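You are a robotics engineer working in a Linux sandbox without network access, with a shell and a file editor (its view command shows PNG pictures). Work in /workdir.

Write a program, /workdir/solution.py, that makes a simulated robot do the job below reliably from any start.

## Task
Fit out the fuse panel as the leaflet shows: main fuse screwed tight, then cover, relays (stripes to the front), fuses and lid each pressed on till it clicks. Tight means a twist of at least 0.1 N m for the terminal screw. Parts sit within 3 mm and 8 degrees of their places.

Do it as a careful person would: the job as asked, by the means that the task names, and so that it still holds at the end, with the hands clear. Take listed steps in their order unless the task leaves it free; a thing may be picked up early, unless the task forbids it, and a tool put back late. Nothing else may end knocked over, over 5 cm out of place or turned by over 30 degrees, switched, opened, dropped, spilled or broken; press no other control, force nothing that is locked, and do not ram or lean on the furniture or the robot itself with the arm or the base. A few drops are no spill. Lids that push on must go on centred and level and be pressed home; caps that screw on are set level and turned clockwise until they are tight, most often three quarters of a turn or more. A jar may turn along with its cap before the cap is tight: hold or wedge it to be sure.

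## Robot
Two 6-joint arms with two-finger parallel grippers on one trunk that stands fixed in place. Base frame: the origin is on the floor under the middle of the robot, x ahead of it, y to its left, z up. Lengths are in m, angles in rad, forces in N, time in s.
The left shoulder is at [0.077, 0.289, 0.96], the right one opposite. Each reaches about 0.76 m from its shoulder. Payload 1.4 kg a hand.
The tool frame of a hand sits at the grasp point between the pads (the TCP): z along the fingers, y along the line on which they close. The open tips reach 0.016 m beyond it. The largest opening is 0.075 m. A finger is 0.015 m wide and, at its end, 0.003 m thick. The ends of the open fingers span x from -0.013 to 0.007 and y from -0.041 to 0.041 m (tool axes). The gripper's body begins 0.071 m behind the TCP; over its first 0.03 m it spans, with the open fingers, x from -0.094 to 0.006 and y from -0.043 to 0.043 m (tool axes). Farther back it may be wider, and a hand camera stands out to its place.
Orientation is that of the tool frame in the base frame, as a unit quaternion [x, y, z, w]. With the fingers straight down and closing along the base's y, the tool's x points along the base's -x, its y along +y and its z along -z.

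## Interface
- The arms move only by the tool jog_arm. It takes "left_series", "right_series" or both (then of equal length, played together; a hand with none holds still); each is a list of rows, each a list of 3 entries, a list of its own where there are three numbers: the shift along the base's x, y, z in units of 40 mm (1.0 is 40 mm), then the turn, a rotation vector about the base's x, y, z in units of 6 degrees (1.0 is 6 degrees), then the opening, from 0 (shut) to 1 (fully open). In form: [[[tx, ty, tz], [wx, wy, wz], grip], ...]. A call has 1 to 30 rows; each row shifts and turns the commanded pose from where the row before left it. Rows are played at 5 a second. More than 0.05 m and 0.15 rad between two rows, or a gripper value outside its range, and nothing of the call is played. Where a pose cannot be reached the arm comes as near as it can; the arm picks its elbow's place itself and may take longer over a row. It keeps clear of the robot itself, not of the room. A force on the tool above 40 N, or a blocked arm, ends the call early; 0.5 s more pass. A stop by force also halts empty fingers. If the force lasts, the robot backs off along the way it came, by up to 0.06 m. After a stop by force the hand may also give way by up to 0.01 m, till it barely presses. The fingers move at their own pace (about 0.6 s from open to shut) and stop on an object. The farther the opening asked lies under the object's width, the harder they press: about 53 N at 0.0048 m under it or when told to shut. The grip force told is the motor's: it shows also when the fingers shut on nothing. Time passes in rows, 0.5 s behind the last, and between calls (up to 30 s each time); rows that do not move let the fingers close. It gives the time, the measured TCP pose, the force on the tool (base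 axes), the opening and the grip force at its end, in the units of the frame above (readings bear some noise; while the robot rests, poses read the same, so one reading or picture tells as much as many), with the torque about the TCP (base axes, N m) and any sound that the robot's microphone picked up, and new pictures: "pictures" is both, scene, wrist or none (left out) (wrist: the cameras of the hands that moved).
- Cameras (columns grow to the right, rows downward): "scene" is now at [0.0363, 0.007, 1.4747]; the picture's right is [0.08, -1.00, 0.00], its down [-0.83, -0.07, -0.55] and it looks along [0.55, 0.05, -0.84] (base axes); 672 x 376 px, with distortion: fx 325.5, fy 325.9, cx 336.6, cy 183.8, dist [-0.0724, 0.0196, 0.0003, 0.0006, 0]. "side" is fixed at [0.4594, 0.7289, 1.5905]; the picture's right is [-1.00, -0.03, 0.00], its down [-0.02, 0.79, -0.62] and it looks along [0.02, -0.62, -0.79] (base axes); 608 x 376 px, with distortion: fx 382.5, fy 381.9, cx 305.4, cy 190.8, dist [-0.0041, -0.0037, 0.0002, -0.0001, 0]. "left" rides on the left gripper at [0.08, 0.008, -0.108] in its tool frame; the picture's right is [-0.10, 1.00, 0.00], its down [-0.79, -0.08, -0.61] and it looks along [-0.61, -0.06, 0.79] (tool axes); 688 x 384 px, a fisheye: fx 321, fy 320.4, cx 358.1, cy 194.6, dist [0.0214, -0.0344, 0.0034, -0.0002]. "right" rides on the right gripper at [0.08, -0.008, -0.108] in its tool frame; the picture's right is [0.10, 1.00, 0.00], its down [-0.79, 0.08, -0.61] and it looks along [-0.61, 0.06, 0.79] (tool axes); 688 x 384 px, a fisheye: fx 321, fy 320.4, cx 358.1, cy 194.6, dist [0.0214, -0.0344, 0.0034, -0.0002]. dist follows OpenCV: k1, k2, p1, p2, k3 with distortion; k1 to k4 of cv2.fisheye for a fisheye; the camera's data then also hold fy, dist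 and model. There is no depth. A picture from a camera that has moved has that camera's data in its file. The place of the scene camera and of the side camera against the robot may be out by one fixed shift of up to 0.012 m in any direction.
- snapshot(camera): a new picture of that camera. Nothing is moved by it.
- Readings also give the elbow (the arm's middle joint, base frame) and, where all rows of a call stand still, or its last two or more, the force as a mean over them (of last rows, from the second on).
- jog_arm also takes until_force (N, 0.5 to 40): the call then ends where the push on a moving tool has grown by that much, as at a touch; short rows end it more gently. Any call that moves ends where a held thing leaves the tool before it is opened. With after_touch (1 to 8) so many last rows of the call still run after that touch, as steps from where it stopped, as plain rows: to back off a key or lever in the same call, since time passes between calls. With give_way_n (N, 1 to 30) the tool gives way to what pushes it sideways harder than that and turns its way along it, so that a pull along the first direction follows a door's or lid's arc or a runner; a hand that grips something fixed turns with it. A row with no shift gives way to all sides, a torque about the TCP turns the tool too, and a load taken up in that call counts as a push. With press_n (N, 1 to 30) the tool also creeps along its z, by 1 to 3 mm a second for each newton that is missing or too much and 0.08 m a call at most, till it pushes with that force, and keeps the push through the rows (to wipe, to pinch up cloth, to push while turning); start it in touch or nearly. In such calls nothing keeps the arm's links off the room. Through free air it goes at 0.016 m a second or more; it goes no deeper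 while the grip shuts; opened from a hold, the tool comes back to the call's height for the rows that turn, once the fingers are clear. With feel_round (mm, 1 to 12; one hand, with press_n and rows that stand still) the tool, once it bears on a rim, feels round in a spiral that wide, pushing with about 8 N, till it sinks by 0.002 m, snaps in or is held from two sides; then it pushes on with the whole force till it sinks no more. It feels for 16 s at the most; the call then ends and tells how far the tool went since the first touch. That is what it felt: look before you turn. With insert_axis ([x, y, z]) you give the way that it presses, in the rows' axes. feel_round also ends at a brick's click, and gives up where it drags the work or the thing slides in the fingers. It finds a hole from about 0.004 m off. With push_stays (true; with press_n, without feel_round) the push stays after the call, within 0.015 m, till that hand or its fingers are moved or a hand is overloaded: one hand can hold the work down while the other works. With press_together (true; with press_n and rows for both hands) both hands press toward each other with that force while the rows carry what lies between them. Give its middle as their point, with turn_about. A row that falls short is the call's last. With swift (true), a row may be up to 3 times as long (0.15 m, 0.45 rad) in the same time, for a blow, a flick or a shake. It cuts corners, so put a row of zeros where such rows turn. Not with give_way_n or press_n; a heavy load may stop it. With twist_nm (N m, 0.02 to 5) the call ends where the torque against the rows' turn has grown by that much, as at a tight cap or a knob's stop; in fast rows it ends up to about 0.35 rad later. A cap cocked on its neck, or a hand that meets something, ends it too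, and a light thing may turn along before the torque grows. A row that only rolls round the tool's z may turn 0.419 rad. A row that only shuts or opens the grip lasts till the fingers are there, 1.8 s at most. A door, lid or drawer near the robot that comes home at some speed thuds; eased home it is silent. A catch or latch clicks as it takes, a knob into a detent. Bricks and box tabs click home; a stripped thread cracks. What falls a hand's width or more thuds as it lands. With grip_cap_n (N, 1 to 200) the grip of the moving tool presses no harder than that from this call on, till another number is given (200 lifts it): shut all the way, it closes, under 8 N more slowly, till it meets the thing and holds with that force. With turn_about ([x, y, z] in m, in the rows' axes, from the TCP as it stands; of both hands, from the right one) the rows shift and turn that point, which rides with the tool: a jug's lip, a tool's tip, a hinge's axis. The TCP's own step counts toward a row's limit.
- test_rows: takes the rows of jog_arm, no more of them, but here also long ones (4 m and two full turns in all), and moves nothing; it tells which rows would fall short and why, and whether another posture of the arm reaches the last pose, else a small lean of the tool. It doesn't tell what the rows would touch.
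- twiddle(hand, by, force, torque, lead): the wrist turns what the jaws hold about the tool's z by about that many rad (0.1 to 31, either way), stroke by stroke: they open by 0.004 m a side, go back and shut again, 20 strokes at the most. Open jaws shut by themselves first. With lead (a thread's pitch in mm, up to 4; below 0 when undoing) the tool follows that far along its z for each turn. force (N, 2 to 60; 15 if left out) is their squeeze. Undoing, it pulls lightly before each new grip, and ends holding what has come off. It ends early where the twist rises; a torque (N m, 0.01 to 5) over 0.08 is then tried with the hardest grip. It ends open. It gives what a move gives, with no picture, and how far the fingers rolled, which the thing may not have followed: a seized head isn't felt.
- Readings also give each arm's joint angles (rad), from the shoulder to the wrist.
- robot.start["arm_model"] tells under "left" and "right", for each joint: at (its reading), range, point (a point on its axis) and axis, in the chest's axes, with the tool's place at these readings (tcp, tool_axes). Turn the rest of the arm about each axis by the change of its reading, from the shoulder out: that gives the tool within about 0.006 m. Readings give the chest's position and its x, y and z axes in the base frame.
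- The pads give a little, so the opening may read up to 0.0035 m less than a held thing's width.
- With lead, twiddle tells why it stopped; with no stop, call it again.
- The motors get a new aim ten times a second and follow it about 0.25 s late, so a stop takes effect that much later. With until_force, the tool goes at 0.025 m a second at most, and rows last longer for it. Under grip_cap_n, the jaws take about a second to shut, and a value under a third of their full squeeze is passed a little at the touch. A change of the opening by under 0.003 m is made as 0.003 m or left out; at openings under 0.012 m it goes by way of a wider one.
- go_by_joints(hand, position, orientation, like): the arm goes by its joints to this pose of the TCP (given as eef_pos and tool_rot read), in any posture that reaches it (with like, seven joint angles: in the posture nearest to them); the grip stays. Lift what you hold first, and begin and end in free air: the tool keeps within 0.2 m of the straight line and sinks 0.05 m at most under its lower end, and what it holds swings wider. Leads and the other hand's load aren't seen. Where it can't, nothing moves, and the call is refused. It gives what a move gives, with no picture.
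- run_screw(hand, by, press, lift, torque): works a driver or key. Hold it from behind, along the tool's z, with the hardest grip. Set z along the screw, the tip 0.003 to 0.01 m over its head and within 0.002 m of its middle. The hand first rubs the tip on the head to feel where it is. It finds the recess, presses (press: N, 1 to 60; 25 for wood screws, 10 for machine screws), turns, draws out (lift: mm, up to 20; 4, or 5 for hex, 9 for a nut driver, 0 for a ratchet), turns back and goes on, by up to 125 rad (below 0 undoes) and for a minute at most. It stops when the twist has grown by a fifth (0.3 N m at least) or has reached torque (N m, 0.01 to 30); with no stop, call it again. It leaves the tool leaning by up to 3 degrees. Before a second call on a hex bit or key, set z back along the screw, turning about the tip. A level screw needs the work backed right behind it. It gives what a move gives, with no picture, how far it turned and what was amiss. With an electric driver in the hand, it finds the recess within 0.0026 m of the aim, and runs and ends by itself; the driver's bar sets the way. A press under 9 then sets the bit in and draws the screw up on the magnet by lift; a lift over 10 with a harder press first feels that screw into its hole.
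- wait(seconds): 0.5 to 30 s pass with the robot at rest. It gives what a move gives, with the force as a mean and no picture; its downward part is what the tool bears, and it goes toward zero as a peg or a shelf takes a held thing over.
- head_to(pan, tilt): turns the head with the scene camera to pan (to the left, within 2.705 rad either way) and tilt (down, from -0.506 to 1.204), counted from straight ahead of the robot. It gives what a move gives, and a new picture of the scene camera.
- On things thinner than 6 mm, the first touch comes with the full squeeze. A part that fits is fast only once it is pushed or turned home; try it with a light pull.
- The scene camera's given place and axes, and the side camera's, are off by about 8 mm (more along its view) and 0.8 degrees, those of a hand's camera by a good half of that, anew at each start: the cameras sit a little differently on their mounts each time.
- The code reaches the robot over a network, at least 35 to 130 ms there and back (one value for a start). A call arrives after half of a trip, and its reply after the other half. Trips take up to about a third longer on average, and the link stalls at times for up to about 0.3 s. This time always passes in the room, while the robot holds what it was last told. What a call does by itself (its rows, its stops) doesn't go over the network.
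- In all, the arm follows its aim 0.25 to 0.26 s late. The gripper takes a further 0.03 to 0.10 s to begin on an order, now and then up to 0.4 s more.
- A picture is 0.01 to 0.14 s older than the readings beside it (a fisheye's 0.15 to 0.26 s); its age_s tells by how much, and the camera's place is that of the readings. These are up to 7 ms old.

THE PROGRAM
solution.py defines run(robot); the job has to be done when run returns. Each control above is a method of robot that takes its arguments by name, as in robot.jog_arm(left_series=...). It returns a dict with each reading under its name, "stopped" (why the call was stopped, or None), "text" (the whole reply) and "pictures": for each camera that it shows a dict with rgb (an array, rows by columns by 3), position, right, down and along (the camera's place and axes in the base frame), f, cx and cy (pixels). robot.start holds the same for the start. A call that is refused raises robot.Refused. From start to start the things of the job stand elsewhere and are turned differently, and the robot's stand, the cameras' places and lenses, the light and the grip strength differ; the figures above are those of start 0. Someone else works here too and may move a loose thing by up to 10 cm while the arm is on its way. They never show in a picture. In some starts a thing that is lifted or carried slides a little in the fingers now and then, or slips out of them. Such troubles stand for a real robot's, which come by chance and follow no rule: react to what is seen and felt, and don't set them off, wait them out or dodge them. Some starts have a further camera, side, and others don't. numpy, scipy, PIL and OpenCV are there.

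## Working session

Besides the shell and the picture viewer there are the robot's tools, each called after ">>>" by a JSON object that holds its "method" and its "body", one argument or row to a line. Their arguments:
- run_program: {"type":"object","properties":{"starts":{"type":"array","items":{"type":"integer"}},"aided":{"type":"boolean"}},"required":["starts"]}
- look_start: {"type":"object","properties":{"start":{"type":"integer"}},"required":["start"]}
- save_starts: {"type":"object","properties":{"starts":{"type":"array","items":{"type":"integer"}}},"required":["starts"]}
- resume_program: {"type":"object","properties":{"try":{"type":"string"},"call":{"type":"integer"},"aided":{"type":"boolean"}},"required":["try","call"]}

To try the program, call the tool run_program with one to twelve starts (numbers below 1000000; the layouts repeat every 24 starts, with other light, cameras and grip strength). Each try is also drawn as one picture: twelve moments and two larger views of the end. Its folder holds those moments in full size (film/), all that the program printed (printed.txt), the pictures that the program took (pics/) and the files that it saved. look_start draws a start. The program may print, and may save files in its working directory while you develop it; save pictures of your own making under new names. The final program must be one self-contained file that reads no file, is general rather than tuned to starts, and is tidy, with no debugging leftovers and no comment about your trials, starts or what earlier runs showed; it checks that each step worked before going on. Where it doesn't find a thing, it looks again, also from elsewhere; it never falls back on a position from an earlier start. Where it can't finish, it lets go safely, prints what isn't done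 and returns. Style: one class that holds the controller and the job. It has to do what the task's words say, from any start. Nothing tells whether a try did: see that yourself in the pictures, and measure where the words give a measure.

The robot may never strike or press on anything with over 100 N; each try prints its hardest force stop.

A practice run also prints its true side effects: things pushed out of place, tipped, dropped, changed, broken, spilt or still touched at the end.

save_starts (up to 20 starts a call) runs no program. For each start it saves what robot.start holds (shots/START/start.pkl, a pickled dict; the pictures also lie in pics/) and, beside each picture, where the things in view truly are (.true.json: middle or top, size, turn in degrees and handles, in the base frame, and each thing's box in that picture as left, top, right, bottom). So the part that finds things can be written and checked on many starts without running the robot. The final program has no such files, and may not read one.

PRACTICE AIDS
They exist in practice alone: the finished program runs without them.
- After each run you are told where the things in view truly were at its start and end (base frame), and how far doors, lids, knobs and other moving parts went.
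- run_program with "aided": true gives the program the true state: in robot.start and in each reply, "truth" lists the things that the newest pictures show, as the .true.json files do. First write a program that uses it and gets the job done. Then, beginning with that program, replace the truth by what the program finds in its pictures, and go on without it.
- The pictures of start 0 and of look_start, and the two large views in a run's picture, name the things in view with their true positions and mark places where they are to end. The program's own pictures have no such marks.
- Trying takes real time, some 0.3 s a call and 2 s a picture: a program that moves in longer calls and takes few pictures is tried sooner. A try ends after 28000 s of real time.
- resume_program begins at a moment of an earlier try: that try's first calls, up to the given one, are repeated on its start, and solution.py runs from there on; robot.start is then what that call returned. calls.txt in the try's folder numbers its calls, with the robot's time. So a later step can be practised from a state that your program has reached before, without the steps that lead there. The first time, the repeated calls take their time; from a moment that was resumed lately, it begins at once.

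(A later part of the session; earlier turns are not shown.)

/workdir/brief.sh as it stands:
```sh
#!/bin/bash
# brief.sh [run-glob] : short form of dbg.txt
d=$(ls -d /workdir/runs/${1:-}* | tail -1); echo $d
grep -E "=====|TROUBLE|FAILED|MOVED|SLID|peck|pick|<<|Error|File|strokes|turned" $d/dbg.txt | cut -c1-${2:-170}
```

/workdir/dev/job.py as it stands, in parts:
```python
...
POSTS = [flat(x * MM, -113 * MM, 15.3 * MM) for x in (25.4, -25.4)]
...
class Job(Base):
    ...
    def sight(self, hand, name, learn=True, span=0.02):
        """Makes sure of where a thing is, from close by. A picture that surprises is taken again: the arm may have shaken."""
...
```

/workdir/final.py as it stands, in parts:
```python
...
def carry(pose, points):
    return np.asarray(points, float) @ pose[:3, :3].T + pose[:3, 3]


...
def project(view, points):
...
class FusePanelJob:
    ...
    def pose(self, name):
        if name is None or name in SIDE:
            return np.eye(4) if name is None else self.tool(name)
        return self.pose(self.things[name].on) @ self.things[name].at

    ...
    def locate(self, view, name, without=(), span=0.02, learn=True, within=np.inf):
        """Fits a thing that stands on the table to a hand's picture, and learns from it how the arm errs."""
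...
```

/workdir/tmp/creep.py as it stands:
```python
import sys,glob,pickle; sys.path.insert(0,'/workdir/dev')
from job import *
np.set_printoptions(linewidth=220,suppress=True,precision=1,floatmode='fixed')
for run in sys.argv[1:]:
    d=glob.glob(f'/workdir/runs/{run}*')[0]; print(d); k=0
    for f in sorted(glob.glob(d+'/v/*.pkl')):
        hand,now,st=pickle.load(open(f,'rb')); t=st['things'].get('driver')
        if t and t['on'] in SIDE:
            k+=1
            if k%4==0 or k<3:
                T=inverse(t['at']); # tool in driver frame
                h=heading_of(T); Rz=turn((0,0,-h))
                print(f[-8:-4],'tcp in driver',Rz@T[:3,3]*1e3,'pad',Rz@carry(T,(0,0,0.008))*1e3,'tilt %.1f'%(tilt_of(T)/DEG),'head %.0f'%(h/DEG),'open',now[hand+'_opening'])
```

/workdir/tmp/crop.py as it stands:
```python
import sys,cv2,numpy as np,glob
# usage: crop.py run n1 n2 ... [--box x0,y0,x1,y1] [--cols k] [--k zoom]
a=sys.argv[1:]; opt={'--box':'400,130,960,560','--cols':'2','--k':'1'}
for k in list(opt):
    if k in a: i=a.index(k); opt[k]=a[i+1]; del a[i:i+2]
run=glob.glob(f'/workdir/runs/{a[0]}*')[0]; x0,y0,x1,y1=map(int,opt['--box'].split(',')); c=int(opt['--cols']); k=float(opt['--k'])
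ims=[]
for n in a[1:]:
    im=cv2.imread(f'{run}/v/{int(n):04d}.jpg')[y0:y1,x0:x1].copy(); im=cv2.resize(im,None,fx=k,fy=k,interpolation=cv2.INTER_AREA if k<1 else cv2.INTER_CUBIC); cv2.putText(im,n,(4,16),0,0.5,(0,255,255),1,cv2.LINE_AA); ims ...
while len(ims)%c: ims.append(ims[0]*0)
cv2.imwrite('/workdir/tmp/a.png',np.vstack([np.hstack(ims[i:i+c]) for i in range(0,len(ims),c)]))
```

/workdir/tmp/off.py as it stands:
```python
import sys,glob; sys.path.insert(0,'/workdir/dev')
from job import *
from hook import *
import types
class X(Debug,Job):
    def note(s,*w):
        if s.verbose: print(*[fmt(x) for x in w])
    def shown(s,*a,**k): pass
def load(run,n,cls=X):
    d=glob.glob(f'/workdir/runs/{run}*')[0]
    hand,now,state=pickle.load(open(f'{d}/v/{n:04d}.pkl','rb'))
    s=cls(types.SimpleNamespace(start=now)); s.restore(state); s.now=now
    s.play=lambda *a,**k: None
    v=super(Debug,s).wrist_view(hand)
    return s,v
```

```bash
cd /workdir; ./brief.sh 056_start32 170 | grep -v "turned 98" | tail -n 100; grep -E "\] twist|SLID|MOVED" runs/056_start32/dbg.txt; python tmp/creep.py 056
```

```text
/workdir/runs/056_start32
[0] ===== 0 finding the parts 0.00 cpu 0.59
[7] ===== 1 laying the main fuse 14.70 cpu 4.29
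[12] pick main fuse right tilt 15.00 heading -13.14 margin 0.42
[20] peck [0.00 0.00] [0.00 0.00] [ 0.83 -1.07  3.61] 
[21] peck [0.00 0.00] [-0.58  0.75] [ 0.37 -0.71  3.46] 
[22] peck [-0.75  0.00] [-0.84  1.25] [-0.36 -0.26  0.37] 
[25] ===== 2 starting screw 0 55.50 cpu 11.53
[25] pick screw 0 right tilt 15.00 heading -13.44 margin 0.46
[34] peck [0.00 0.00] [0.00 0.00] [ 0.08 -0.16  0.47] 
[38] ===== 3 starting screw 1 80.60 cpu 15.67
[38] pick screw 1 right tilt 15.00 heading -13.60 margin 0.60
[46] peck [0.00 0.00] [0.00 0.00] [ 0.56 -0.13  1.03] 
[50] ===== 4 tightening screw 0 101.40 cpu 18.91
[51] pick driver right tilt 30.00 heading -75.33 margin 0.50
[58] strokes 128.00 from 70.58
[111]    << jog_arm 296.50 stopped in row 12 (right hand): the torque grew by the amount asked; the commanded pose is now the measured one stopped in row 12 (right hand):
[111] turned 55.21 twist -0.0200 -4.14
[117] ===== 5 tightening screw 1 304.20 cpu 47.60
[118] strokes 128.00 from 73.03
[170]    << jog_arm 467.10 stopped in row 17 (right hand): the torque grew by the amount asked; the commanded pose is now the measured one stopped in row 17 (right hand):
[170] turned 85.54 twist -0.0405 -2.87
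[177] ===== 6 putting the screwdriver back 475.90 cpu 60.95
[181] peck [0.00 0.00] [0.00 0.00] [ 0.39  0.95 27.10] 
[184] ===== 7 the cover 489.10 cpu 62.31
[185] pick cover right tilt 15.00 heading -22.74 margin 0.83
[193] peck [0.00 0.00] [0.00 0.00] [-0.76  0.02  8.92] 
[195]    << jog_arm 511.60  heard: snap
[198] ===== 8 a blue relay 514.50 cpu 65.56
[199] pick relay 01 right tilt 35.00 heading 14.31 margin 0.54
[207] peck [0.00 0.00] [0.00 0.00] [-0.19 -0.65  7.52] 
[210]    << jog_arm 537.50  heard: snap
[213] ===== 9 a white relay 540.50 cpu 68.96
[213] pick relay 00 right tilt 20.00 heading 14.69 margin 0.84
[221] peck [0.00 0.00] [0.00 0.00] [-0.53  0.00  7.78] 
[224]    << jog_arm 561.10  heard: snap
[227] ===== 10 a white relay 564.00 cpu 71.73
[227] pick relay 10 right tilt 20.00 heading 14.35 margin 0.62
[235] peck [0.00 0.00] [0.00 0.00] [-0.34  0.24  7.83] 
[238]    << jog_arm 584.80  heard: snap
[241] ===== 11 a brown relay 587.70 cpu 74.73
[241] pick relay 11 right tilt 15.00 heading 104.52 margin 0.38
[249] peck [0.00 0.00] [0.00 0.00] [-0.30 -0.16  7.67] 
[252]    << jog_arm 612.20  heard: snap
[255] ===== 12 a green fuse 615.20 cpu 78.45
[261] pick fuse 01 left tilt 15.00 heading 5.18 margin 0.81
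[269] peck [0.00 0.00] [0.00 0.00] [0.03 0.65 7.98] 
[271]    << jog_arm 657.30  heard: snap
[274] ===== 13 a yellow fuse 660.70 cpu 86.27
[274] pick fuse 03 left tilt 15.00 heading 5.41 margin 0.86
[282] peck [0.00 0.00] [0.00 0.00] [-0.91  0.40  7.59] 
[284]    << jog_arm 678.20  heard: snap
[287] ===== 14 a red fuse 681.10 cpu 88.51
[287] pick fuse 13 left tilt 15.00 heading 5.10 margin 0.66
[295] peck [0.00 0.00] [0.00 0.00] [-0.93 -0.28  6.96] 
[297]    << jog_arm 700.60  heard: snap
[300] ===== 15 a orange fuse 703.60 cpu 91.55
[300] pick fuse 00 left tilt 15.00 heading 5.17 margin 0.80
[308] peck [0.00 0.00] [0.00 0.00] [ 0.04 -0.06  7.93] 
[310]    << jog_arm 724.20  heard: snap
[313] ===== 16 a blue fuse 727.10 cpu 95.05
[313] pick fuse 11 left tilt 15.00 heading 5.22 margin 0.60
[321] peck [0.00 0.00] [0.00 0.00] [-0.28 -0.25  8.98] 
[323]    << jog_arm 746.50  heard: snap
[326] ===== 17 a orange fuse 749.50 cpu 97.62
[326] pick fuse 02 left tilt 15.00 heading 5.08 margin 0.82
[334] peck [0.00 0.00] [0.00 0.00] [-0.05  0.09  8.12] 
[336]    << jog_arm 767.40  heard: snap
[339] ===== 18 a yellow fuse 770.30 cpu 100.29
[339] pick fuse 10 left tilt 15.00 heading 5.11 margin 0.60
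[347] peck [0.00 0.00] [0.00 0.00] [-0.63 -0.27  8.55] 
[349]    << jog_arm 790.60  heard: snap
[352] ===== 19 a green fuse 794.60 cpu 103.47
[352] pick fuse 12 left tilt 15.00 heading 5.08 margin 0.62
[360] peck [0.00 0.00] [0.00 0.00] [-0.07  0.02  9.61] 
[363]    << jog_arm 815.60  heard: snap
[366] ===== 20 the lid 818.50 cpu 106.98
[367] pick lid left tilt 20.00 heading 11.91 margin 0.72
[375] peck [0.00 0.00] [0.00 0.00] [0.36 0.07 1.16] 
[377]    << jog_arm 845.60  heard: snap
[112] twist 0.17 -0.0045 []
[113] twist 0.16 -0.0046 []
[114] twist 0.21 -0.0047 []
[115] twist 0.26 -0.0045 []
[116] twist 0.34 -0.0046 []
[171] twist 0.12 -0.0034 []
[172] twist 0.14 -0.0035 []
[173] twist 0.20 -0.0032 []
[174] twist 0.26 -0.0032 []
[175] twist 0.27 -0.0031 []
[176] twist 0.33 -0.0032 []
/workdir/runs/056_start32
0058 tcp in driver [-0.4  0.0 72.5] pad [ 3.6  0.0 65.5] tilt 29.8 head 90 open 0.0329
0059 tcp in driver [-1.4 -0.0 72.7] pad [ 2.6 -0.1 65.8] tilt 30.1 head 90 open 0.0329
0061 tcp in driver [-1.4 -0.0 72.6] pad [ 2.6 -0.1 65.7] tilt 29.9 head 90 open 0.0329
0066 tcp in driver [-1.5 -0.0 72.7] pad [ 2.5 -0.1 65.8] tilt 30.1 head 89 open 0.0329
0074 tcp in driver [-1.3 -0.0 72.7] pad [ 2.8 -0.1 65.8] tilt 30.6 head 89 open 0.0329
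0082 tcp in driver [-0.9 -0.0 72.5] pad [ 3.2 -0.1 65.6] tilt 30.9 head 89 open 0.0329
0090 tcp in driver [-0.9 -0.1 72.6] pad [ 3.3 -0.1 65.8] tilt 31.5 head 90 open 0.0329
0098 tcp in driver [-0.6 -0.1 72.4] pad [ 3.7 -0.1 65.7] tilt 32.0 head 90 open 0.0329
0106 tcp in driver [-0.4 -0.1 72.4] pad [ 3.9 -0.2 65.7] tilt 32.5 head 90 open 0.0329
0119 tcp in driver [-0.5 -0.1 72.4] pad [ 3.9 -0.1 65.7] tilt 33.1 head 90 open 0.0329
0123 tcp in driver [-0.4 -0.1 72.5] pad [ 4.0 -0.1 65.8] tilt 33.2 head 91 open 0.0329
0131 tcp in driver [-0.3 -0.1 72.6] pad [ 4.1 -0.1 65.9] tilt 33.4 head 91 open 0.0329
0139 tcp in driver [-0.0 -0.1 72.7] pad [ 4.4 -0.2 66.0] tilt 33.6 head 91 open 0.0329
0147 tcp in driver [ 0.1 -0.1 72.8] pad [ 4.5 -0.1 66.1] tilt 33.9 head 91 open 0.0329
0155 tcp in driver [ 0.4 -0.1 72.8] pad [ 4.9 -0.1 66.2] tilt 34.0 head 91 open 0.0327
0163 tcp in driver [ 0.8 -0.1 72.8] pad [ 5.3 -0.1 66.2] tilt 34.3 head 91 open 0.0327
0178 tcp in driver [ 1.1 -0.1 72.8] pad [ 5.6 -0.1 66.2] tilt 34.3 head 91 open 0.0327
```

View /workdir/runs/056_start32/film.png

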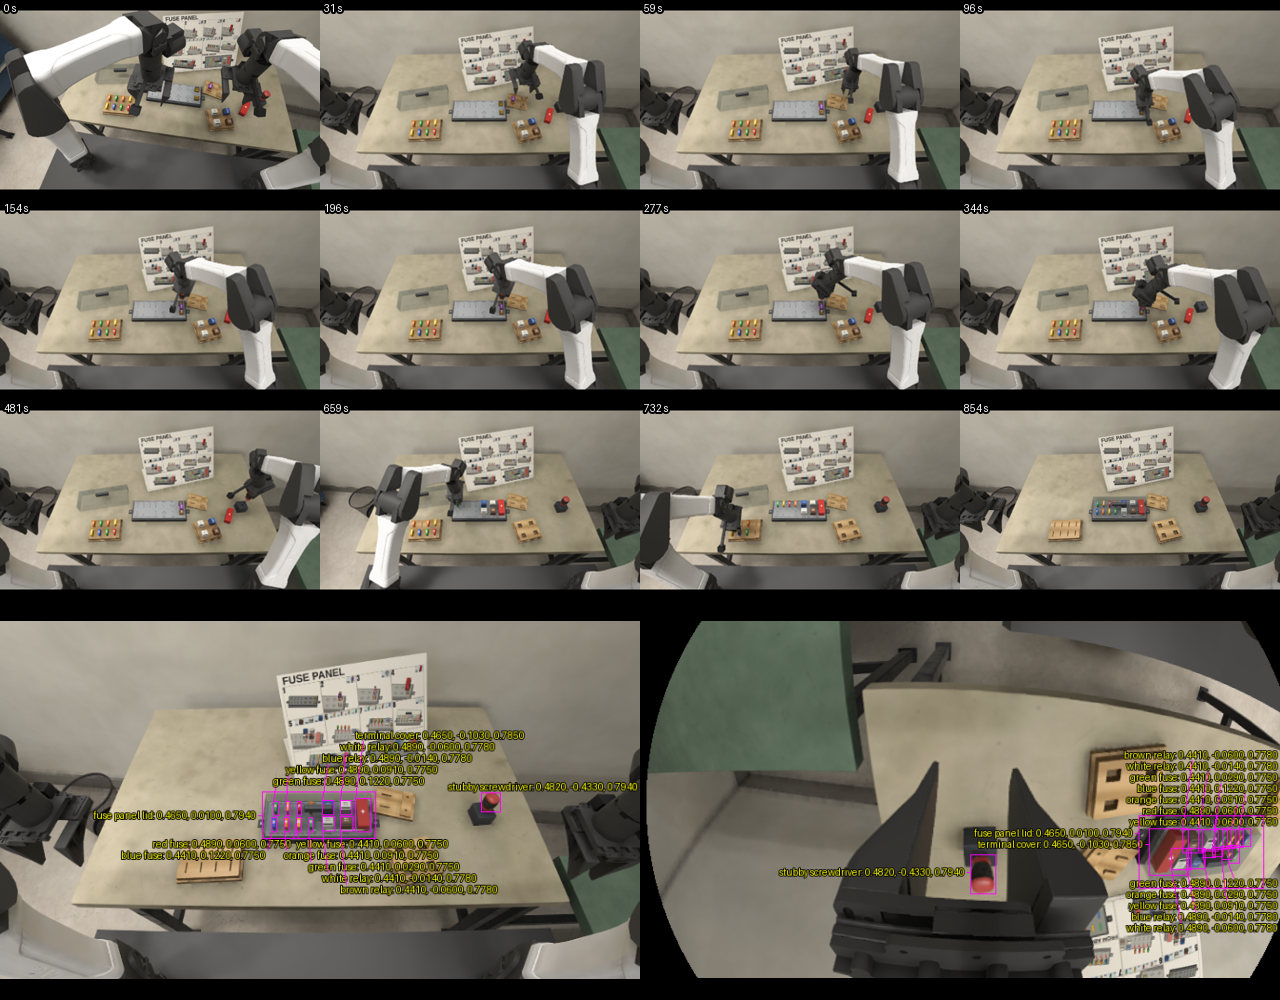

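>>> {"method": "run_program", "body": {
  "starts": [49]
}}

```text
start 49: the program ran to its end; ended at 350 s after 152 calls; force stops 0; side effects: fuse driver is still touched; picture: runs/057_start49/film.png
truly, at the start (base frame, m): main fuse middle [0.762, -0.164, 0.763], turned -107.0 degrees; green fuse middle [0.527, 0.325, 0.771], turned -108.0 degrees; yellow fuse middle [0.493, 0.375, 0.771], turned -108.0 degrees; red fuse middle [0.459, 0.272, 0.771], turned -108.0 degrees; orange fuse middle [0.516, 0.291, 0.771], turned -108.0 degrees; blue fuse middle [0.482, 0.341, 0.771], turned -108.0 degrees; orange fuse middle [0.539, 0.359, 0.771], turned -108.0 degrees; yellow fuse middle [0.504, 0.257, 0.771], turned -108.0 degrees; green fuse middle [0.47, 0.306, 0.771], turned -108.0 degrees; blue relay middle [0.536, -0.233, 0.773], turned -144.0 degrees; white relay middle [0.459, -0.215, 0.773], turned -54.0 degrees; white relay middle [0.501, -0.184, 0.773], turned -54.0 degrees; brown relay middle [0.494, -0.264, 0.773], turned 36.0 degrees; terminal screw middle [0.724, -0.213, 0.76], turned -107.0 degrees; terminal screw middle [0.766, -0.226, 0.76], turned -107.0 degrees; terminal cover middle [0.678, -0.324, 0.755], turned -112.0 degrees
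truly, at the end (base frame, m): main fuse middle [0.615, -0.103, 0.787], turned -90.0 degrees; green fuse middle [0.527, 0.325, 0.771], turned -108.0 degrees; yellow fuse middle [0.493, 0.375, 0.771], turned -108.0 degrees; red fuse middle [0.459, 0.272, 0.771], turned -108.0 degrees; orange fuse middle [0.516, 0.291, 0.771], turned -108.0 degrees; blue fuse middle [0.482, 0.341, 0.771], turned -108.0 degrees; orange fuse middle [0.539, 0.359, 0.771], turned -108.0 degrees; yellow fuse middle [0.504, 0.257, 0.771], turned -108.0 degrees; green fuse middle [0.47, 0.306, 0.771], turned -108.0 degrees; blue relay middle [0.536, -0.233, 0.773], turned -144.0 degrees; white relay middle [0.459, -0.215, 0.773], turned -54.0 degrees; white relay middle [0.501, -0.184, 0.773], turned -54.0 degrees; brown relay middle [0.494, -0.264, 0.773], turned 36.0 degrees; terminal screw middle [0.59, -0.103, 0.788], turned -5.0 degrees; terminal screw middle [0.644, -0.102, 0.788], turned -115.0 degrees; terminal cover middle [0.678, -0.324, 0.755], turned -112.0 degrees
starting screw 1: the fingers did not shut on the screw 1
tightening screw 0: the screwdriver does not meet the screw 0
tightening screw 0: the screwdriver does not meet the screw 0
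tightening screw 0: the screwdriver does not meet the screw 0
tightening screw 0: the screwdriver does not meet the screw 0
tightening screw 0: the screwdriver does not meet the screw 0
```

```bash
cd /workdir; ./brief.sh 057_start49 170 | tail -n 100; awk -F'[][]' '$2>=76' runs/057_start49/dbg.txt | grep -E "hover|turned|off seat|rise|<<|hold|shut|strokes|TROUBLE|start turn" | cut -c1-170 | head -n 90
```

```text
/workdir/runs/057_start49
[0] ===== 0 finding the parts 0.00 cpu 0.61
[6] ===== 1 laying the main fuse 9.60 cpu 3.86
[11] pick main fuse right tilt 60.00 heading 27.67 margin 0.20
[21] pick main fuse right tilt 35.00 heading 30.00 margin 0.52
[29] peck [0.00 0.00] [0.00 0.00] [ 1.44 -0.02 -0.35] 
[32] ===== 2 starting screw 0 67.70 cpu 13.81
[32] pick screw 0 right tilt 59.00 heading 12.96 margin 0.38
[43] peck [0.00 0.00] [0.00 0.00] [1.66 1.28 5.85] 
[44] peck [-1.25 -0.75] [-1.00 -0.89] [-1.82 -0.44  3.34] 
[48] ===== 3 starting screw 1 100.30 cpu 23.57
[48] pick screw 1 right tilt 50.00 heading 28.21 margin 0.47
[57] TROUBLE starting screw 1 the fingers did not shut on the screw 1 
[60] pick screw 1 right tilt 50.00 heading 28.46 margin 0.49
[72] peck [0.00 0.00] [0.00 0.00] [-0.99 -0.51  0.87] 
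[76] ===== 4 tightening screw 0 154.40 cpu 31.89
[77] pick driver right tilt 50.00 heading 18.21 margin 0.96
[84] strokes 100.00 from 69.62
[94] turned 98.00 twist 0.0071 -10.19
[95] TROUBLE tightening screw 0 the screwdriver does not meet the screw 0 
[96] strokes 96.00 from 67.62
[104] turned 98.00 twist -0.0374 -8.49
[105] TROUBLE tightening screw 0 the screwdriver does not meet the screw 0 
[112] peck [0.00 0.00] [0.00 0.00] [-0.99  1.35 25.44] 
[118] pick driver right tilt 55.00 heading 12.57 margin 0.86
[125] strokes 108.00 from 69.62
[132] turned 98.00 twist 0.0118 -2.13
[134] turned 98.00 twist 0.0252 -11.21
[135] TROUBLE tightening screw 0 the screwdriver does not meet the screw 0 
[136] strokes 108.00 from 69.62
[143] turned 98.00 twist 0.0756 -10.13
[144] TROUBLE tightening screw 0 the screwdriver does not meet the screw 0 
[145] strokes 108.00 from 69.62
[151] turned 98.00 twist 0.0145 -10.85
[152] TROUBLE tightening screw 0 the screwdriver does not meet the screw 0 
[152] FAILED (4, 'tightening screw 0')
  File "solution.py", line 24, in run
  File "/workdir/dev/job.py", line 807, in run
  File "solution.py", line 19, in attempt
    if not ok: s.note('FAILED',label); s.tell(''); raise Abort('failed')
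[76] rise 3.20 0.65 []
[82] shut t 176.10 tip [ -68.66 -385.69   39.03] F [-1.14 -0.32  2.11] M [ 0.03  0.12 -0.02] open 30.40 49.80
[82] hold driver [-0.62 -0.15  0.42] [0.03 0.27 0.11]
[84] strokes 100.00 from 69.62
[86] off seat [-3.65  8.88 27.56] [ 1.48  0.37 -0.06] F [-4.20 -0.80  0.10] 184.70
[87] off seat [ 1.21 -0.90  9.62] [ 0.17  0.02 -0.04] F [1.40 0.40 0.00] 186.30
[91] hover 0 [3.07 1.30 3.13] tilt 47.99 []
[93] hover 0 [ 0.06 -0.63  0.42] tilt 48.11 []
[94] off seat [ -8.27   0.37 -10.19] [ -0.75   1.82 -27.91] F [-3.80 -3.40  0.90] 204.20
[94] turned 98.00 twist 0.0071 -10.19
[95] TROUBLE tightening screw 0 the screwdriver does not meet the screw 0 
[96] strokes 96.00 from 67.62
[98] off seat [-0.31 -0.20 37.02] [ 0.09 -0.07 -0.18] F [-4.50 -0.80 -0.90] 213.10
[99] off seat [ 0.31 -0.39 10.71] [ 0.47  0.09 -0.35] F [2.00 0.40 0.60] 214.90
[102] hover 0 [2.88 0.67 2.47] tilt 48.36 []
[103] hover 0 [-0.47 -0.16 -0.29] tilt 48.59 []
[104] off seat [-3.64 -0.68 -8.49] [ -1.14   0.79 -30.20] F [-4.60 -1.40  5.00] 229.10
[104] turned 98.00 twist -0.0374 -8.49
[105] TROUBLE tightening screw 0 the screwdriver does not meet the screw 0 
[109] off seat [-7.78 13.68 46.55] [-0.06  0.19 -9.13] F [ 0.50 -0.10 -0.90] 242.40
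[110] off seat [-2.62  1.49 49.51] [ 0.53  0.26 -0.38] F [-0.80  1.20 -1.60] 244.50
[111] off seat [-2.54  1.52 38.91] [0.16 0.10 0.19] F [-1.10 -0.10 -1.40] 246.10
[112] off seat [-0.99  1.35 25.44] [ 0.10  0.39 -0.38] F [ 1.20 -1.40 -0.50] 248.70
[113] off seat [ 0.40 -0.72 -0.40] [-0.03  0.01  0.20] F [0.40 0.10 0.40] 251.10
[123] shut t 278.10 tip [ -66.35 -387.35   39.68] F [-0.49 -0.67  0.39] M [ 0.03  0.05 -0.01] open 30.60 49.70
[123] hold driver [-0.36 -0.68 -0.30] [ 0.01 -0.02  0.10]
[125] strokes 108.00 from 69.62
[126] off seat [ 0.96 -2.56 35.94] [ 0.03 -0.11 -0.43] F [-1.90  0.40 -0.90] 284.30
[127] off seat [-1.22  2.15  7.74] [ 0.51  0.18 -0.30] F [ 2.10  1.50 -1.20] 286.10
[130] hover 0 [ 1.65 -0.52  3.12] tilt 53.51 []
[131] hover 0 [0.99 1.17 1.57] tilt 54.01 []
[132] off seat [ 3.20  0.46 -2.13] [ -0.36  -0.76 -28.54] F [-2.70 -0.70  7.90] 300.20
[132] turned 98.00 twist 0.0118 -2.13
[133] hover 1 [-1.26 -0.51 -0.92] tilt 54.00 []
[134] off seat [ -7.20  -1.28 -11.21] [ -1.12   1.48 -27.65] F [-3.20 -2.60  2.80] 306.10
[134] turned 98.00 twist 0.0252 -11.21
[135] TROUBLE tightening screw 0 the screwdriver does not meet the screw 0 
[136] strokes 108.00 from 69.62
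[137] off seat [-2.11  0.31 37.57] [ 0.20  0.35 -0.10] F [-4.70 -0.20 -0.90] 312.40
[138] off seat [-0.90 -0.30 10.01] [ 0.20 -0.34 -0.22] F [ 3.20 -0.10 -0.80] 314.20
[141] hover 0 [2.42 1.91 3.79] tilt 53.94 []
[142] hover 0 [-0.02  1.88  0.03] tilt 53.92 []
[143] off seat [ -4.76   1.00 -10.13] [ -0.72   1.47 -27.54] F [-3.10 -1.50  1.40] 328.30
[143] turned 98.00 twist 0.0756 -10.13
[144] TROUBLE tightening screw 0 the screwdriver does not meet the screw 0 
[145] strokes 108.00 from 69.62
[146] off seat [-3.70  0.67 34.42] [ 0.62  0.22 -0.10] F [-3.70  0.00 -1.40] 334.60
[147] off seat [ 0.10 -1.78 12.11] [ 0.05 -0.29 -0.22] F [-1.00 -0.20 -1.10] 336.40
[150] hover 0 [1.51 0.45 1.30] tilt 54.16 []
[151] off seat [ -4.77   0.42 -10.85] [ -0.52   1.93 -27.45] F [-2.60 -1.50  2.70] 348.60
[151] turned 98.00 twist 0.0145 -10.85
[152] TROUBLE tightening screw 0 the screwdriver does not meet the screw 0 
```

View /workdir/runs/057_start49/film.png

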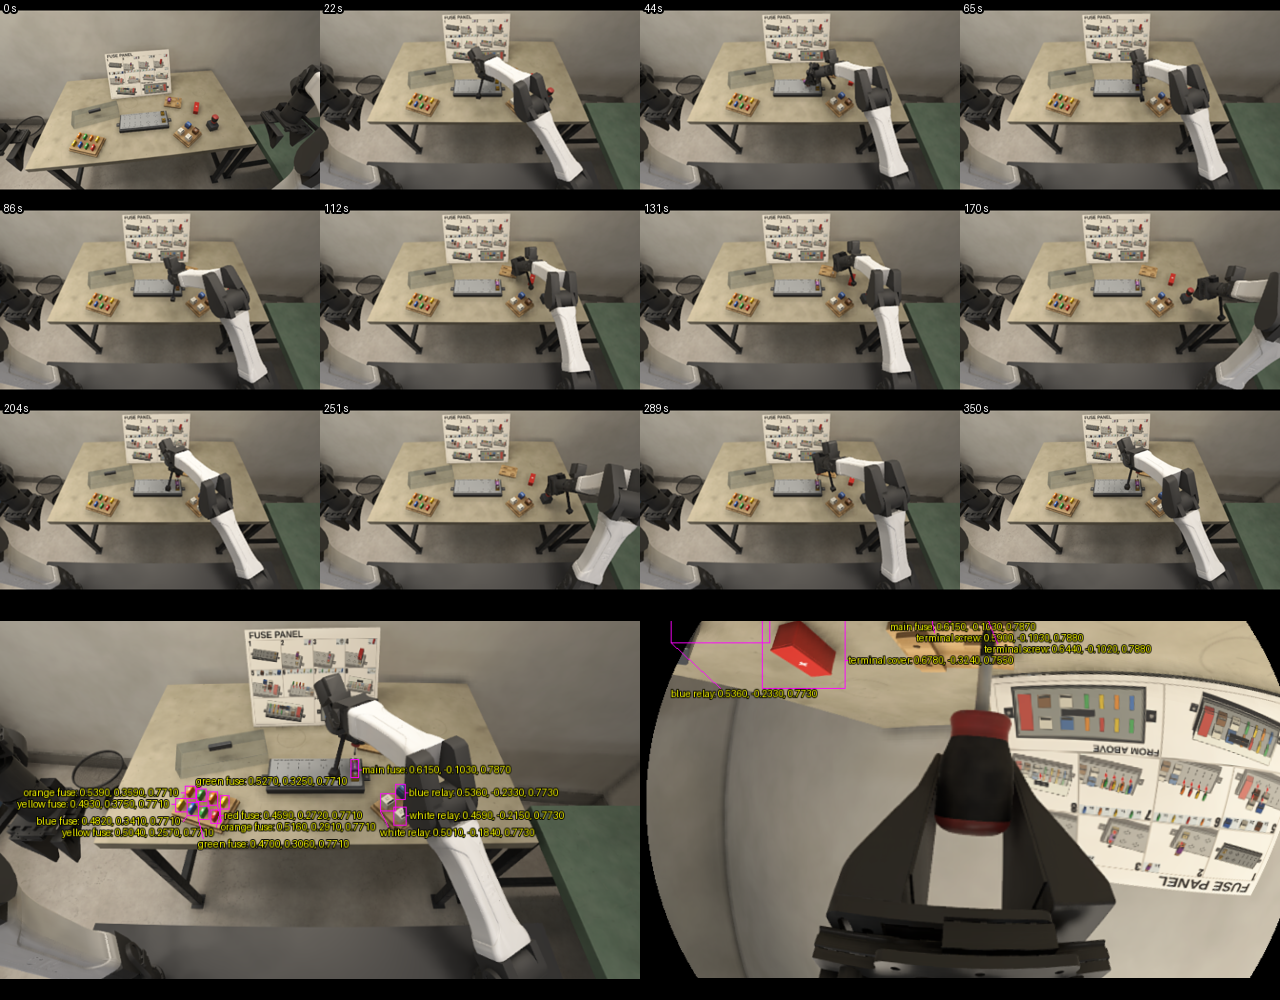

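```bash
cd /workdir; awk -F'[][]' '$2>=32 && $2<=94' runs/057_start49/dbg.txt | grep -v "fit driver\|travel\|shift" | cut -c1-170; ls runs/057_start49/v/*.jpg | sed 's/.*\///;s/.jpg//' | tr '\n' ' '; python tmp/crop.py 057_start49 42 43 44 48 71 76 --box 480,330,900,700 --cols 3 --k 1.3
```

```text
[32] locate panel 0.88 362 [-0.24 -1.00  0.63] [ 0.04  0.06 -0.02]
[32] fit main fuse 0.72 82 [-0.40 -0.87  0.17 -0.71  0.76 -2.51]
[32] LAID [-0.40 -0.87  0.17] [-0.71  0.76 -2.51] 0.72
[32] ===== 2 starting screw 0 67.70 cpu 13.81
[32] CHECKPOINT s2 call 32 t 67.70 real 174.60
[32] pick screw 0 right tilt 59.00 heading 12.96 margin 0.38
[33] locate tray 0.78 239 [-1.00  2.93 -0.33] [-0.08 -0.10  0.11]
[34] locate tray 0.69 213 [-2.35 -0.08  0.54] [0.07 0.06 0.61]
[35] locate tray 0.62 187 [-1.38 -2.12  0.02] [-0.02  0.11 -0.11]
[35] centre [-2.06 -1.62 -1.93]
[36] locate tray 0.65 191 [-3.29 -5.72  1.31] [-0.17  0.09 -0.44]
[36] centre [-0.57 -0.26  0.99]
[37] locate tray 0.59 171 [-0.01 -1.18  0.84] [-0.09  0.09 -0.25]
[37] centre [-0.51 -1.21  1.52]
[38] locate tray 0.60 172 [0.24 0.07 1.00] [-0.10  0.10 -0.09]
[38] centre [0.57 0.04 1.46]
[39] shut t 81.70 tip [ 151.23 -239.35   -5.21] F [ 0.98 -0.04 -0.16] M [-0.02  0.00 -0.01] open 9.50 50.20
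[39] hold screw 0 [1.61 0.16 0.35] [-0.00  0.23 -0.18]
[41] locate panel 0.68 191 [-0.05 -0.48 -0.47] [-0.13  0.16 -0.02]
[41] off seat [ 0.21  0.16 28.52] [0.19 0.33 0.02] F [-0.50  0.20 -0.20] 86.00
[42] locate panel 0.58 200 [ 0.18 -0.12 -0.34] [-0.13  0.12  0.02]
[42] off seat [ 0.26 -0.62 10.43] [-0.10  0.10  0.03] F [-1.40 -1.40  0.20] 87.60
[43] locate panel 0.50 181 [-1.37 -0.92 -1.75] [0.09 0.22 0.05]
[43] off seat [1.66 1.28 5.85] [ 0.43 -0.62 -0.29] F [0.00 0.20 7.00] 90.90
[43] peck [0.00 0.00] [0.00 0.00] [1.66 1.28 5.85] 
[44] locate panel 0.51 184 [-1.39 -0.62 -2.01] [-0.02  0.10  0.03]
[44] off seat [-1.82 -0.44  3.34] [ 0.09 -0.21 -0.07] F [-1.30 -1.20  5.80] 94.90
[44] peck [-1.25 -0.75] [-1.00 -0.89] [-1.82 -0.44  3.34] 
[45] start turn 0
[46] off seat [ 1.67 -0.40  2.36] [-0.27 -0.77 -0.43] F [-5.50 -0.50  4.80] 98.00
[48] locate panel 0.57 198 [ 0.41 -0.89  0.86] [-0.04  0.06 -0.05]
[48] ===== 3 starting screw 1 100.30 cpu 23.57
[48] CHECKPOINT s3 call 48 t 100.30 real 316.58
[48] pick screw 1 right tilt 50.00 heading 28.21 margin 0.47
[49] locate tray 0.78 275 [ 3.81  4.34 -0.14] [-0.10 -0.05 -0.35]
[50] locate tray 0.80 280 [ 3.82  4.28 -0.07] [-0.06 -0.04 -0.34]
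[51] locate tray 0.75 244 [-1.07 -0.26  0.18] [-0.07 -0.06  0.22]
[52] locate tray 0.67 205 [-1.31 -0.22  0.03] [-0.04 -0.03  0.33]
[52] centre [-1.38 -0.93 -0.88]
[53] locate tray 0.72 216 [ 0.35 -3.51  0.32] [ 0.02 -0.04 -0.33]
[53] centre [-1.26 -2.51  1.77]
[54] locate tray 0.70 207 [-1.33 -2.15  1.18] [-0.07 -0.13  0.21]
[54] centre [-2.74 -1.37  1.69]
[55] locate tray 0.63 185 [-0.75 -0.18  1.63] [-0.04 -0.06  0.16]
[55] centre [ 0.39 -0.30  2.44]
[56] shut t 114.80 tip [ 109.14 -228.78   -4.30] F [ 1.14  0.01 -0.05] M [ 0.00 -0.01 -0.02] open 0.00 38.70
[57] TROUBLE starting screw 1 the fingers did not shut on the screw 1 
[60] survey stand [ 0.55 -0.38] 6.00 0.88
[60] survey fuse rack [0.52 0.32] -18.00 0.57
[60] survey relay rack [ 0.51 -0.22] 36.00 0.75
[60] survey tray [ 0.79 -0.16] -16.54 0.88
[60] survey cover [ 0.70 -0.32] -24.00 0.71
[60] survey lid [0.71 0.31] 12.00 0.80
[60] pick screw 1 right tilt 50.00 heading 28.46 margin 0.49
[61] locate tray 0.81 286 [ 7.96  4.59 -0.31] [-0.06 -0.05 -0.73]
[62] locate tray 0.81 283 [ 7.93  4.53 -0.25] [-0.06  0.00 -0.73]
[63] locate tray 0.76 247 [-1.56  2.43  0.32] [ 0.02 -0.10  0.62]
[64] locate tray 0.72 215 [-1.66 -0.51  0.31] [-0.01 -0.05  0.21]
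[64] centre [-1.09 -1.06  1.95]
[65] locate tray 0.74 223 [ 0.88 -2.84  1.03] [ 0.00 -0.11 -0.38]
[65] centre [-0.51 -2.28  1.86]
[66] locate tray 0.72 221 [0.50 0.32 0.45] [-0.02 -0.05 -0.01]
[66] centre [-0.23  0.53 -3.71]
[67] locate tray 0.73 218 [-0.62 -0.21  0.64] [-0.04 -0.04  0.21]
[67] centre [ 0.09 -1.49  1.82]
[68] shut t 141.60 tip [ 113.62 -223.61   -5.71] F [-0.68  0.03  0.13] M [-0.03 -0.01  0.01] open 9.40 50.40
[68] hold screw 1 [1.53 0.83 0.87] [-0.11  0.07  0.09]
[70] locate panel 0.74 328 [-0.27 -0.75 -0.19] [ 0.03  0.15 -0.04]
[70] off seat [-0.44  0.79 27.82] [-0.07 -0.04  0.34] F [0.80 0.40 0.90] 146.50
[71] locate panel 0.71 287 [-0.02 -1.05  0.03] [ 0.05  0.03 -0.07]
[71] off seat [-0.49  0.73  9.73] [0.11 0.27 0.03] F [-0.80  0.30 -0.70] 148.10
[72] locate panel 0.63 248 [-0.69 -1.02 -1.37] [ 0.02  0.12 -0.06]
[72] off seat [-0.99 -0.51  0.87] [0.08 0.34 0.03] F [0.80 1.10 4.70] 150.20
[72] peck [0.00 0.00] [0.00 0.00] [-0.99 -0.51  0.87] 
[73] start turn 0
[74] off seat [ 0.22 -0.22  0.08] [-0.06 -0.13 -0.14] F [-4.60  0.10  4.30] 152.10
[76] locate panel 0.65 276 [ 0.17 -0.57  0.97] [ 0.09  0.03 -0.05]
[76] rise 3.20 0.65 []
[76] ===== 4 tightening screw 0 154.40 cpu 31.89
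[76] CHECKPOINT s4 call 76 t 154.40 real 474.62
[77] locate stand 0.73 102 [-3.15  4.53  0.61] [-0.03 -0.17 16.83]
[77] pick driver right tilt 50.00 heading 18.21 margin 0.96
[78] locate stand 0.75 101 [ 2.14 -3.46  3.35] [-0.02 -0.25  1.24]
[79] locate stand 0.75 100 [ 2.35 -3.31  3.16] [ 0.02 -0.23  0.98]
[80] locate stand 0.68 69 [0.21 1.65 1.22] [ 0.03 -0.08  1.48]
[82] shut t 176.10 tip [ -68.66 -385.69   39.03] F [-1.14 -0.32  2.11] M [ 0.03  0.12 -0.02] open 30.40 49.80
[82] hold driver [-0.62 -0.15  0.42] [0.03 0.27 0.11]
[84] strokes 100.00 from 69.62
[85] locate panel 0.0645 17 [0.14 1.02 1.15] [ 0.17 -0.00 -0.00]
[86] locate panel 0.83 179 [5.20 0.70 0.80] [ 0.03 -0.38 -0.09]
[86] off seat [-3.65  8.88 27.56] [ 1.48  0.37 -0.06] F [-4.20 -0.80  0.10] 184.70
[87] locate panel 0.84 230 [ 0.95 -1.04 -1.04] [-0.08 -0.07 -0.01]
[87] off seat [ 1.21 -0.90  9.62] [ 0.17  0.02 -0.04] F [1.40 0.40 0.00] 186.30
[87] locate panel 0.84 230 [ 0.72 -0.86 -0.85] [-0.05 -0.05  0.01]
[88] locate panel 0.91 205 [-0.21  0.76  1.27] [ 0.08 -0.01  0.10]
[89] out of sight panel
[90] locate panel 0.59 189 [4.76 1.69 3.45] [ 0.28 -0.23 -0.18]
[91] locate panel 0.85 254 [ 0.52 -1.29 -0.27] [-0.05 -0.02  0.03]
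[91] hover 0 [3.07 1.30 3.13] tilt 47.99 []
[92] locate panel 0.69 231 [4.28 0.15 3.57] [ 0.13 -0.22 -0.05]
[93] locate panel 0.79 248 [ 0.93 -1.52 -0.37] [-0.11 -0.03 -0.07]
[93] hover 0 [ 0.06 -0.63  0.42] tilt 48.11 []
[94] off seat [ -8.27   0.37 -10.19] [ -0.75   1.82 -27.91] F [-3.80 -3.40  0.90] 204.20
[94] turned 98.00 twist 0.0071 -10.19
0007 0008 0009 0010 0011 0012 0013 0018 0022 0023 0027 0028 0029 0032 0033 0034 0035 0036 0037 0038 0041 0042 0043 0044 0048 0049 0050 0051 0052 0053 0054 0055 0061 0062 0063 0064 0065 0066 0067 0070 0071 0072 0076 0077 0078 0079 0080 0084 0085 0086 0087 0088 0089 0090 0091 0092 0093 0096 0097 0098 0099 0100 0101 0102 0103 0108 0109 0110 0111 0112 0118 0119 0120 0121 0125 0126 0127 0128 0129 0130 0131 0133 0136 0137 0138 0139 0140 0141 0142 0145 0146 0147 0148 0149 0150 
```

View /workdir/tmp/a.png

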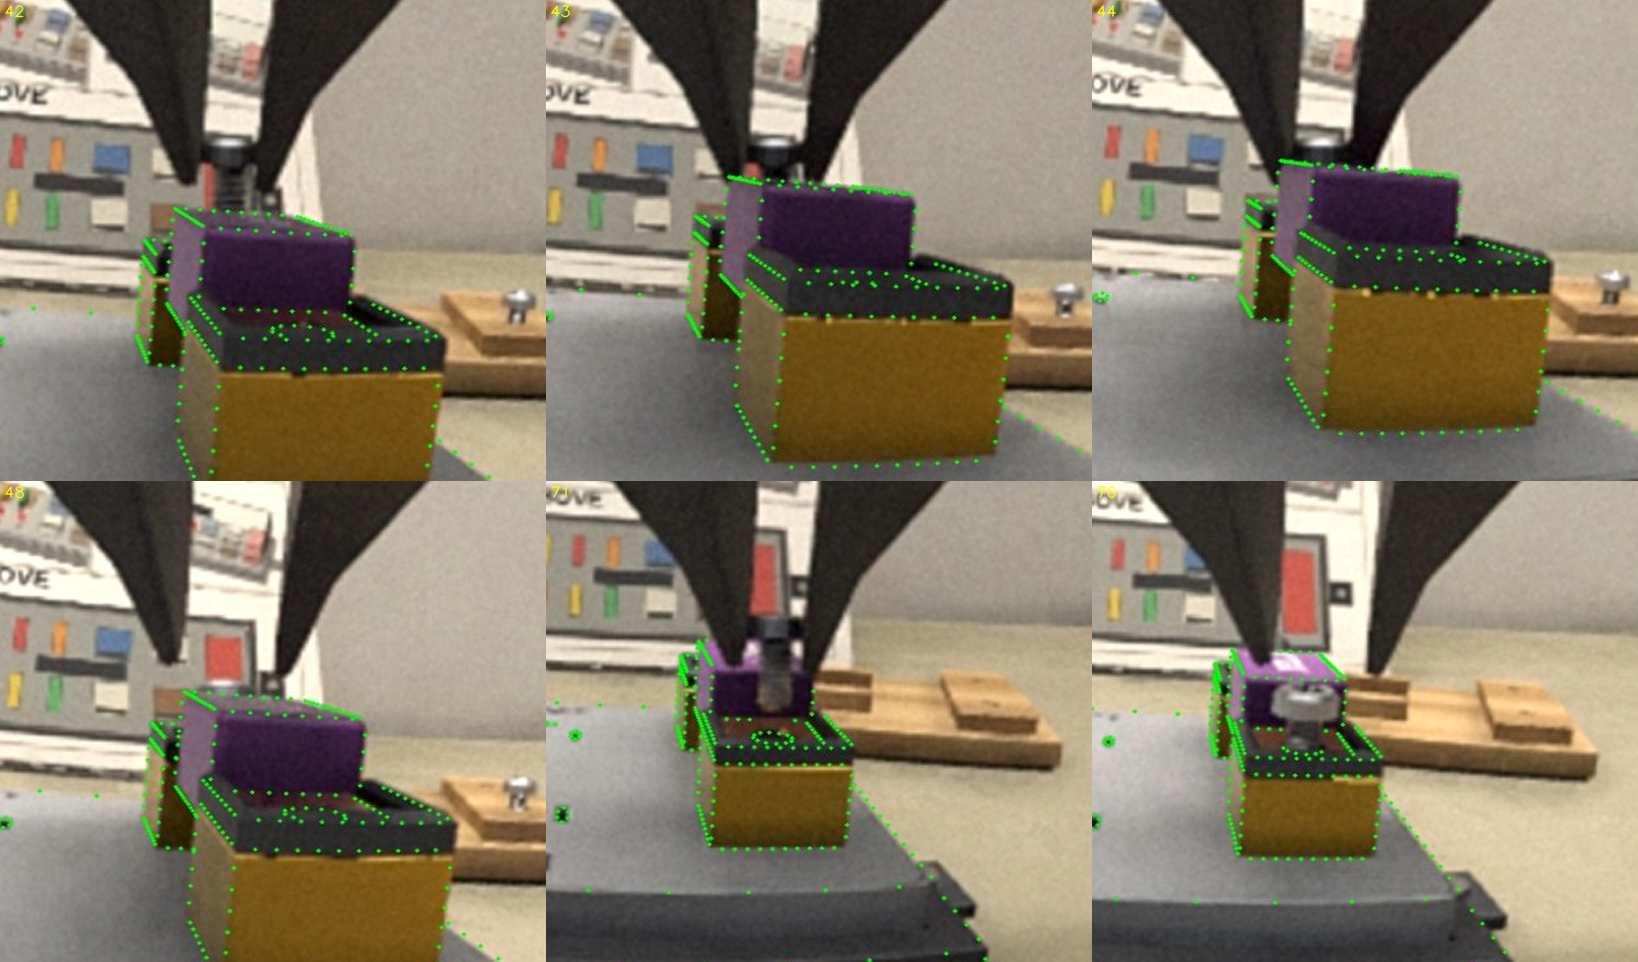

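```bash
cd /workdir; python tmp/crop.py 057_start49 87 91 93 103 131 133 142 150 --box 520,480,860,768 --cols 4 --k 1.25; python - <<'EOF'
import sys; sys.path.insert(0,'/workdir/tmp')
from off import *
import cv2
ims=[]
for n in (86,87,91,93,99,103,131,133,142,150):
    s,v=load('057',n); s.verbose=False; s.sight(v.hand,'panel',learn=False) if False else None
    s.locate(v,'panel',learn=False)
    p=project(v,carry(s.pose('panel')@POSTS[0],[(0,0,0.006)]))[0]; x,y=np.round(p).astype(int)
    im=cv2.copyMakeBorder(v.rgb.astype(np.uint8),60,60,60,60,0)[y+60-45:y+60+45,x+60-45:x+60+45][::-1,::-1]
    im=cv2.resize(im,None,fx=3.7,fy=3.7,interpolation=cv2.INTER_CUBIC); im=np.clip(im*1.3,0,255).astype(np.uint8); cv2.putText(im,str(n),(4,16),0,0.5,(255,255,0),1); ims.append(im)
cv2.imwrite('/workdir/tmp/b.png',np.vstack([np.hstack(ims[:5]),np.hstack(ims[5:])])[:,:,::-1])
EOF
```

```text
Traceback (most recent call last):
  File "<stdin>", line 10, in <module>
cv2.error: OpenCV(4.12.0) /io/opencv/modules/imgproc/src/resize.cpp:4208: error: (-215:Assertion failed) !ssize.empty() in function 'resize'
```

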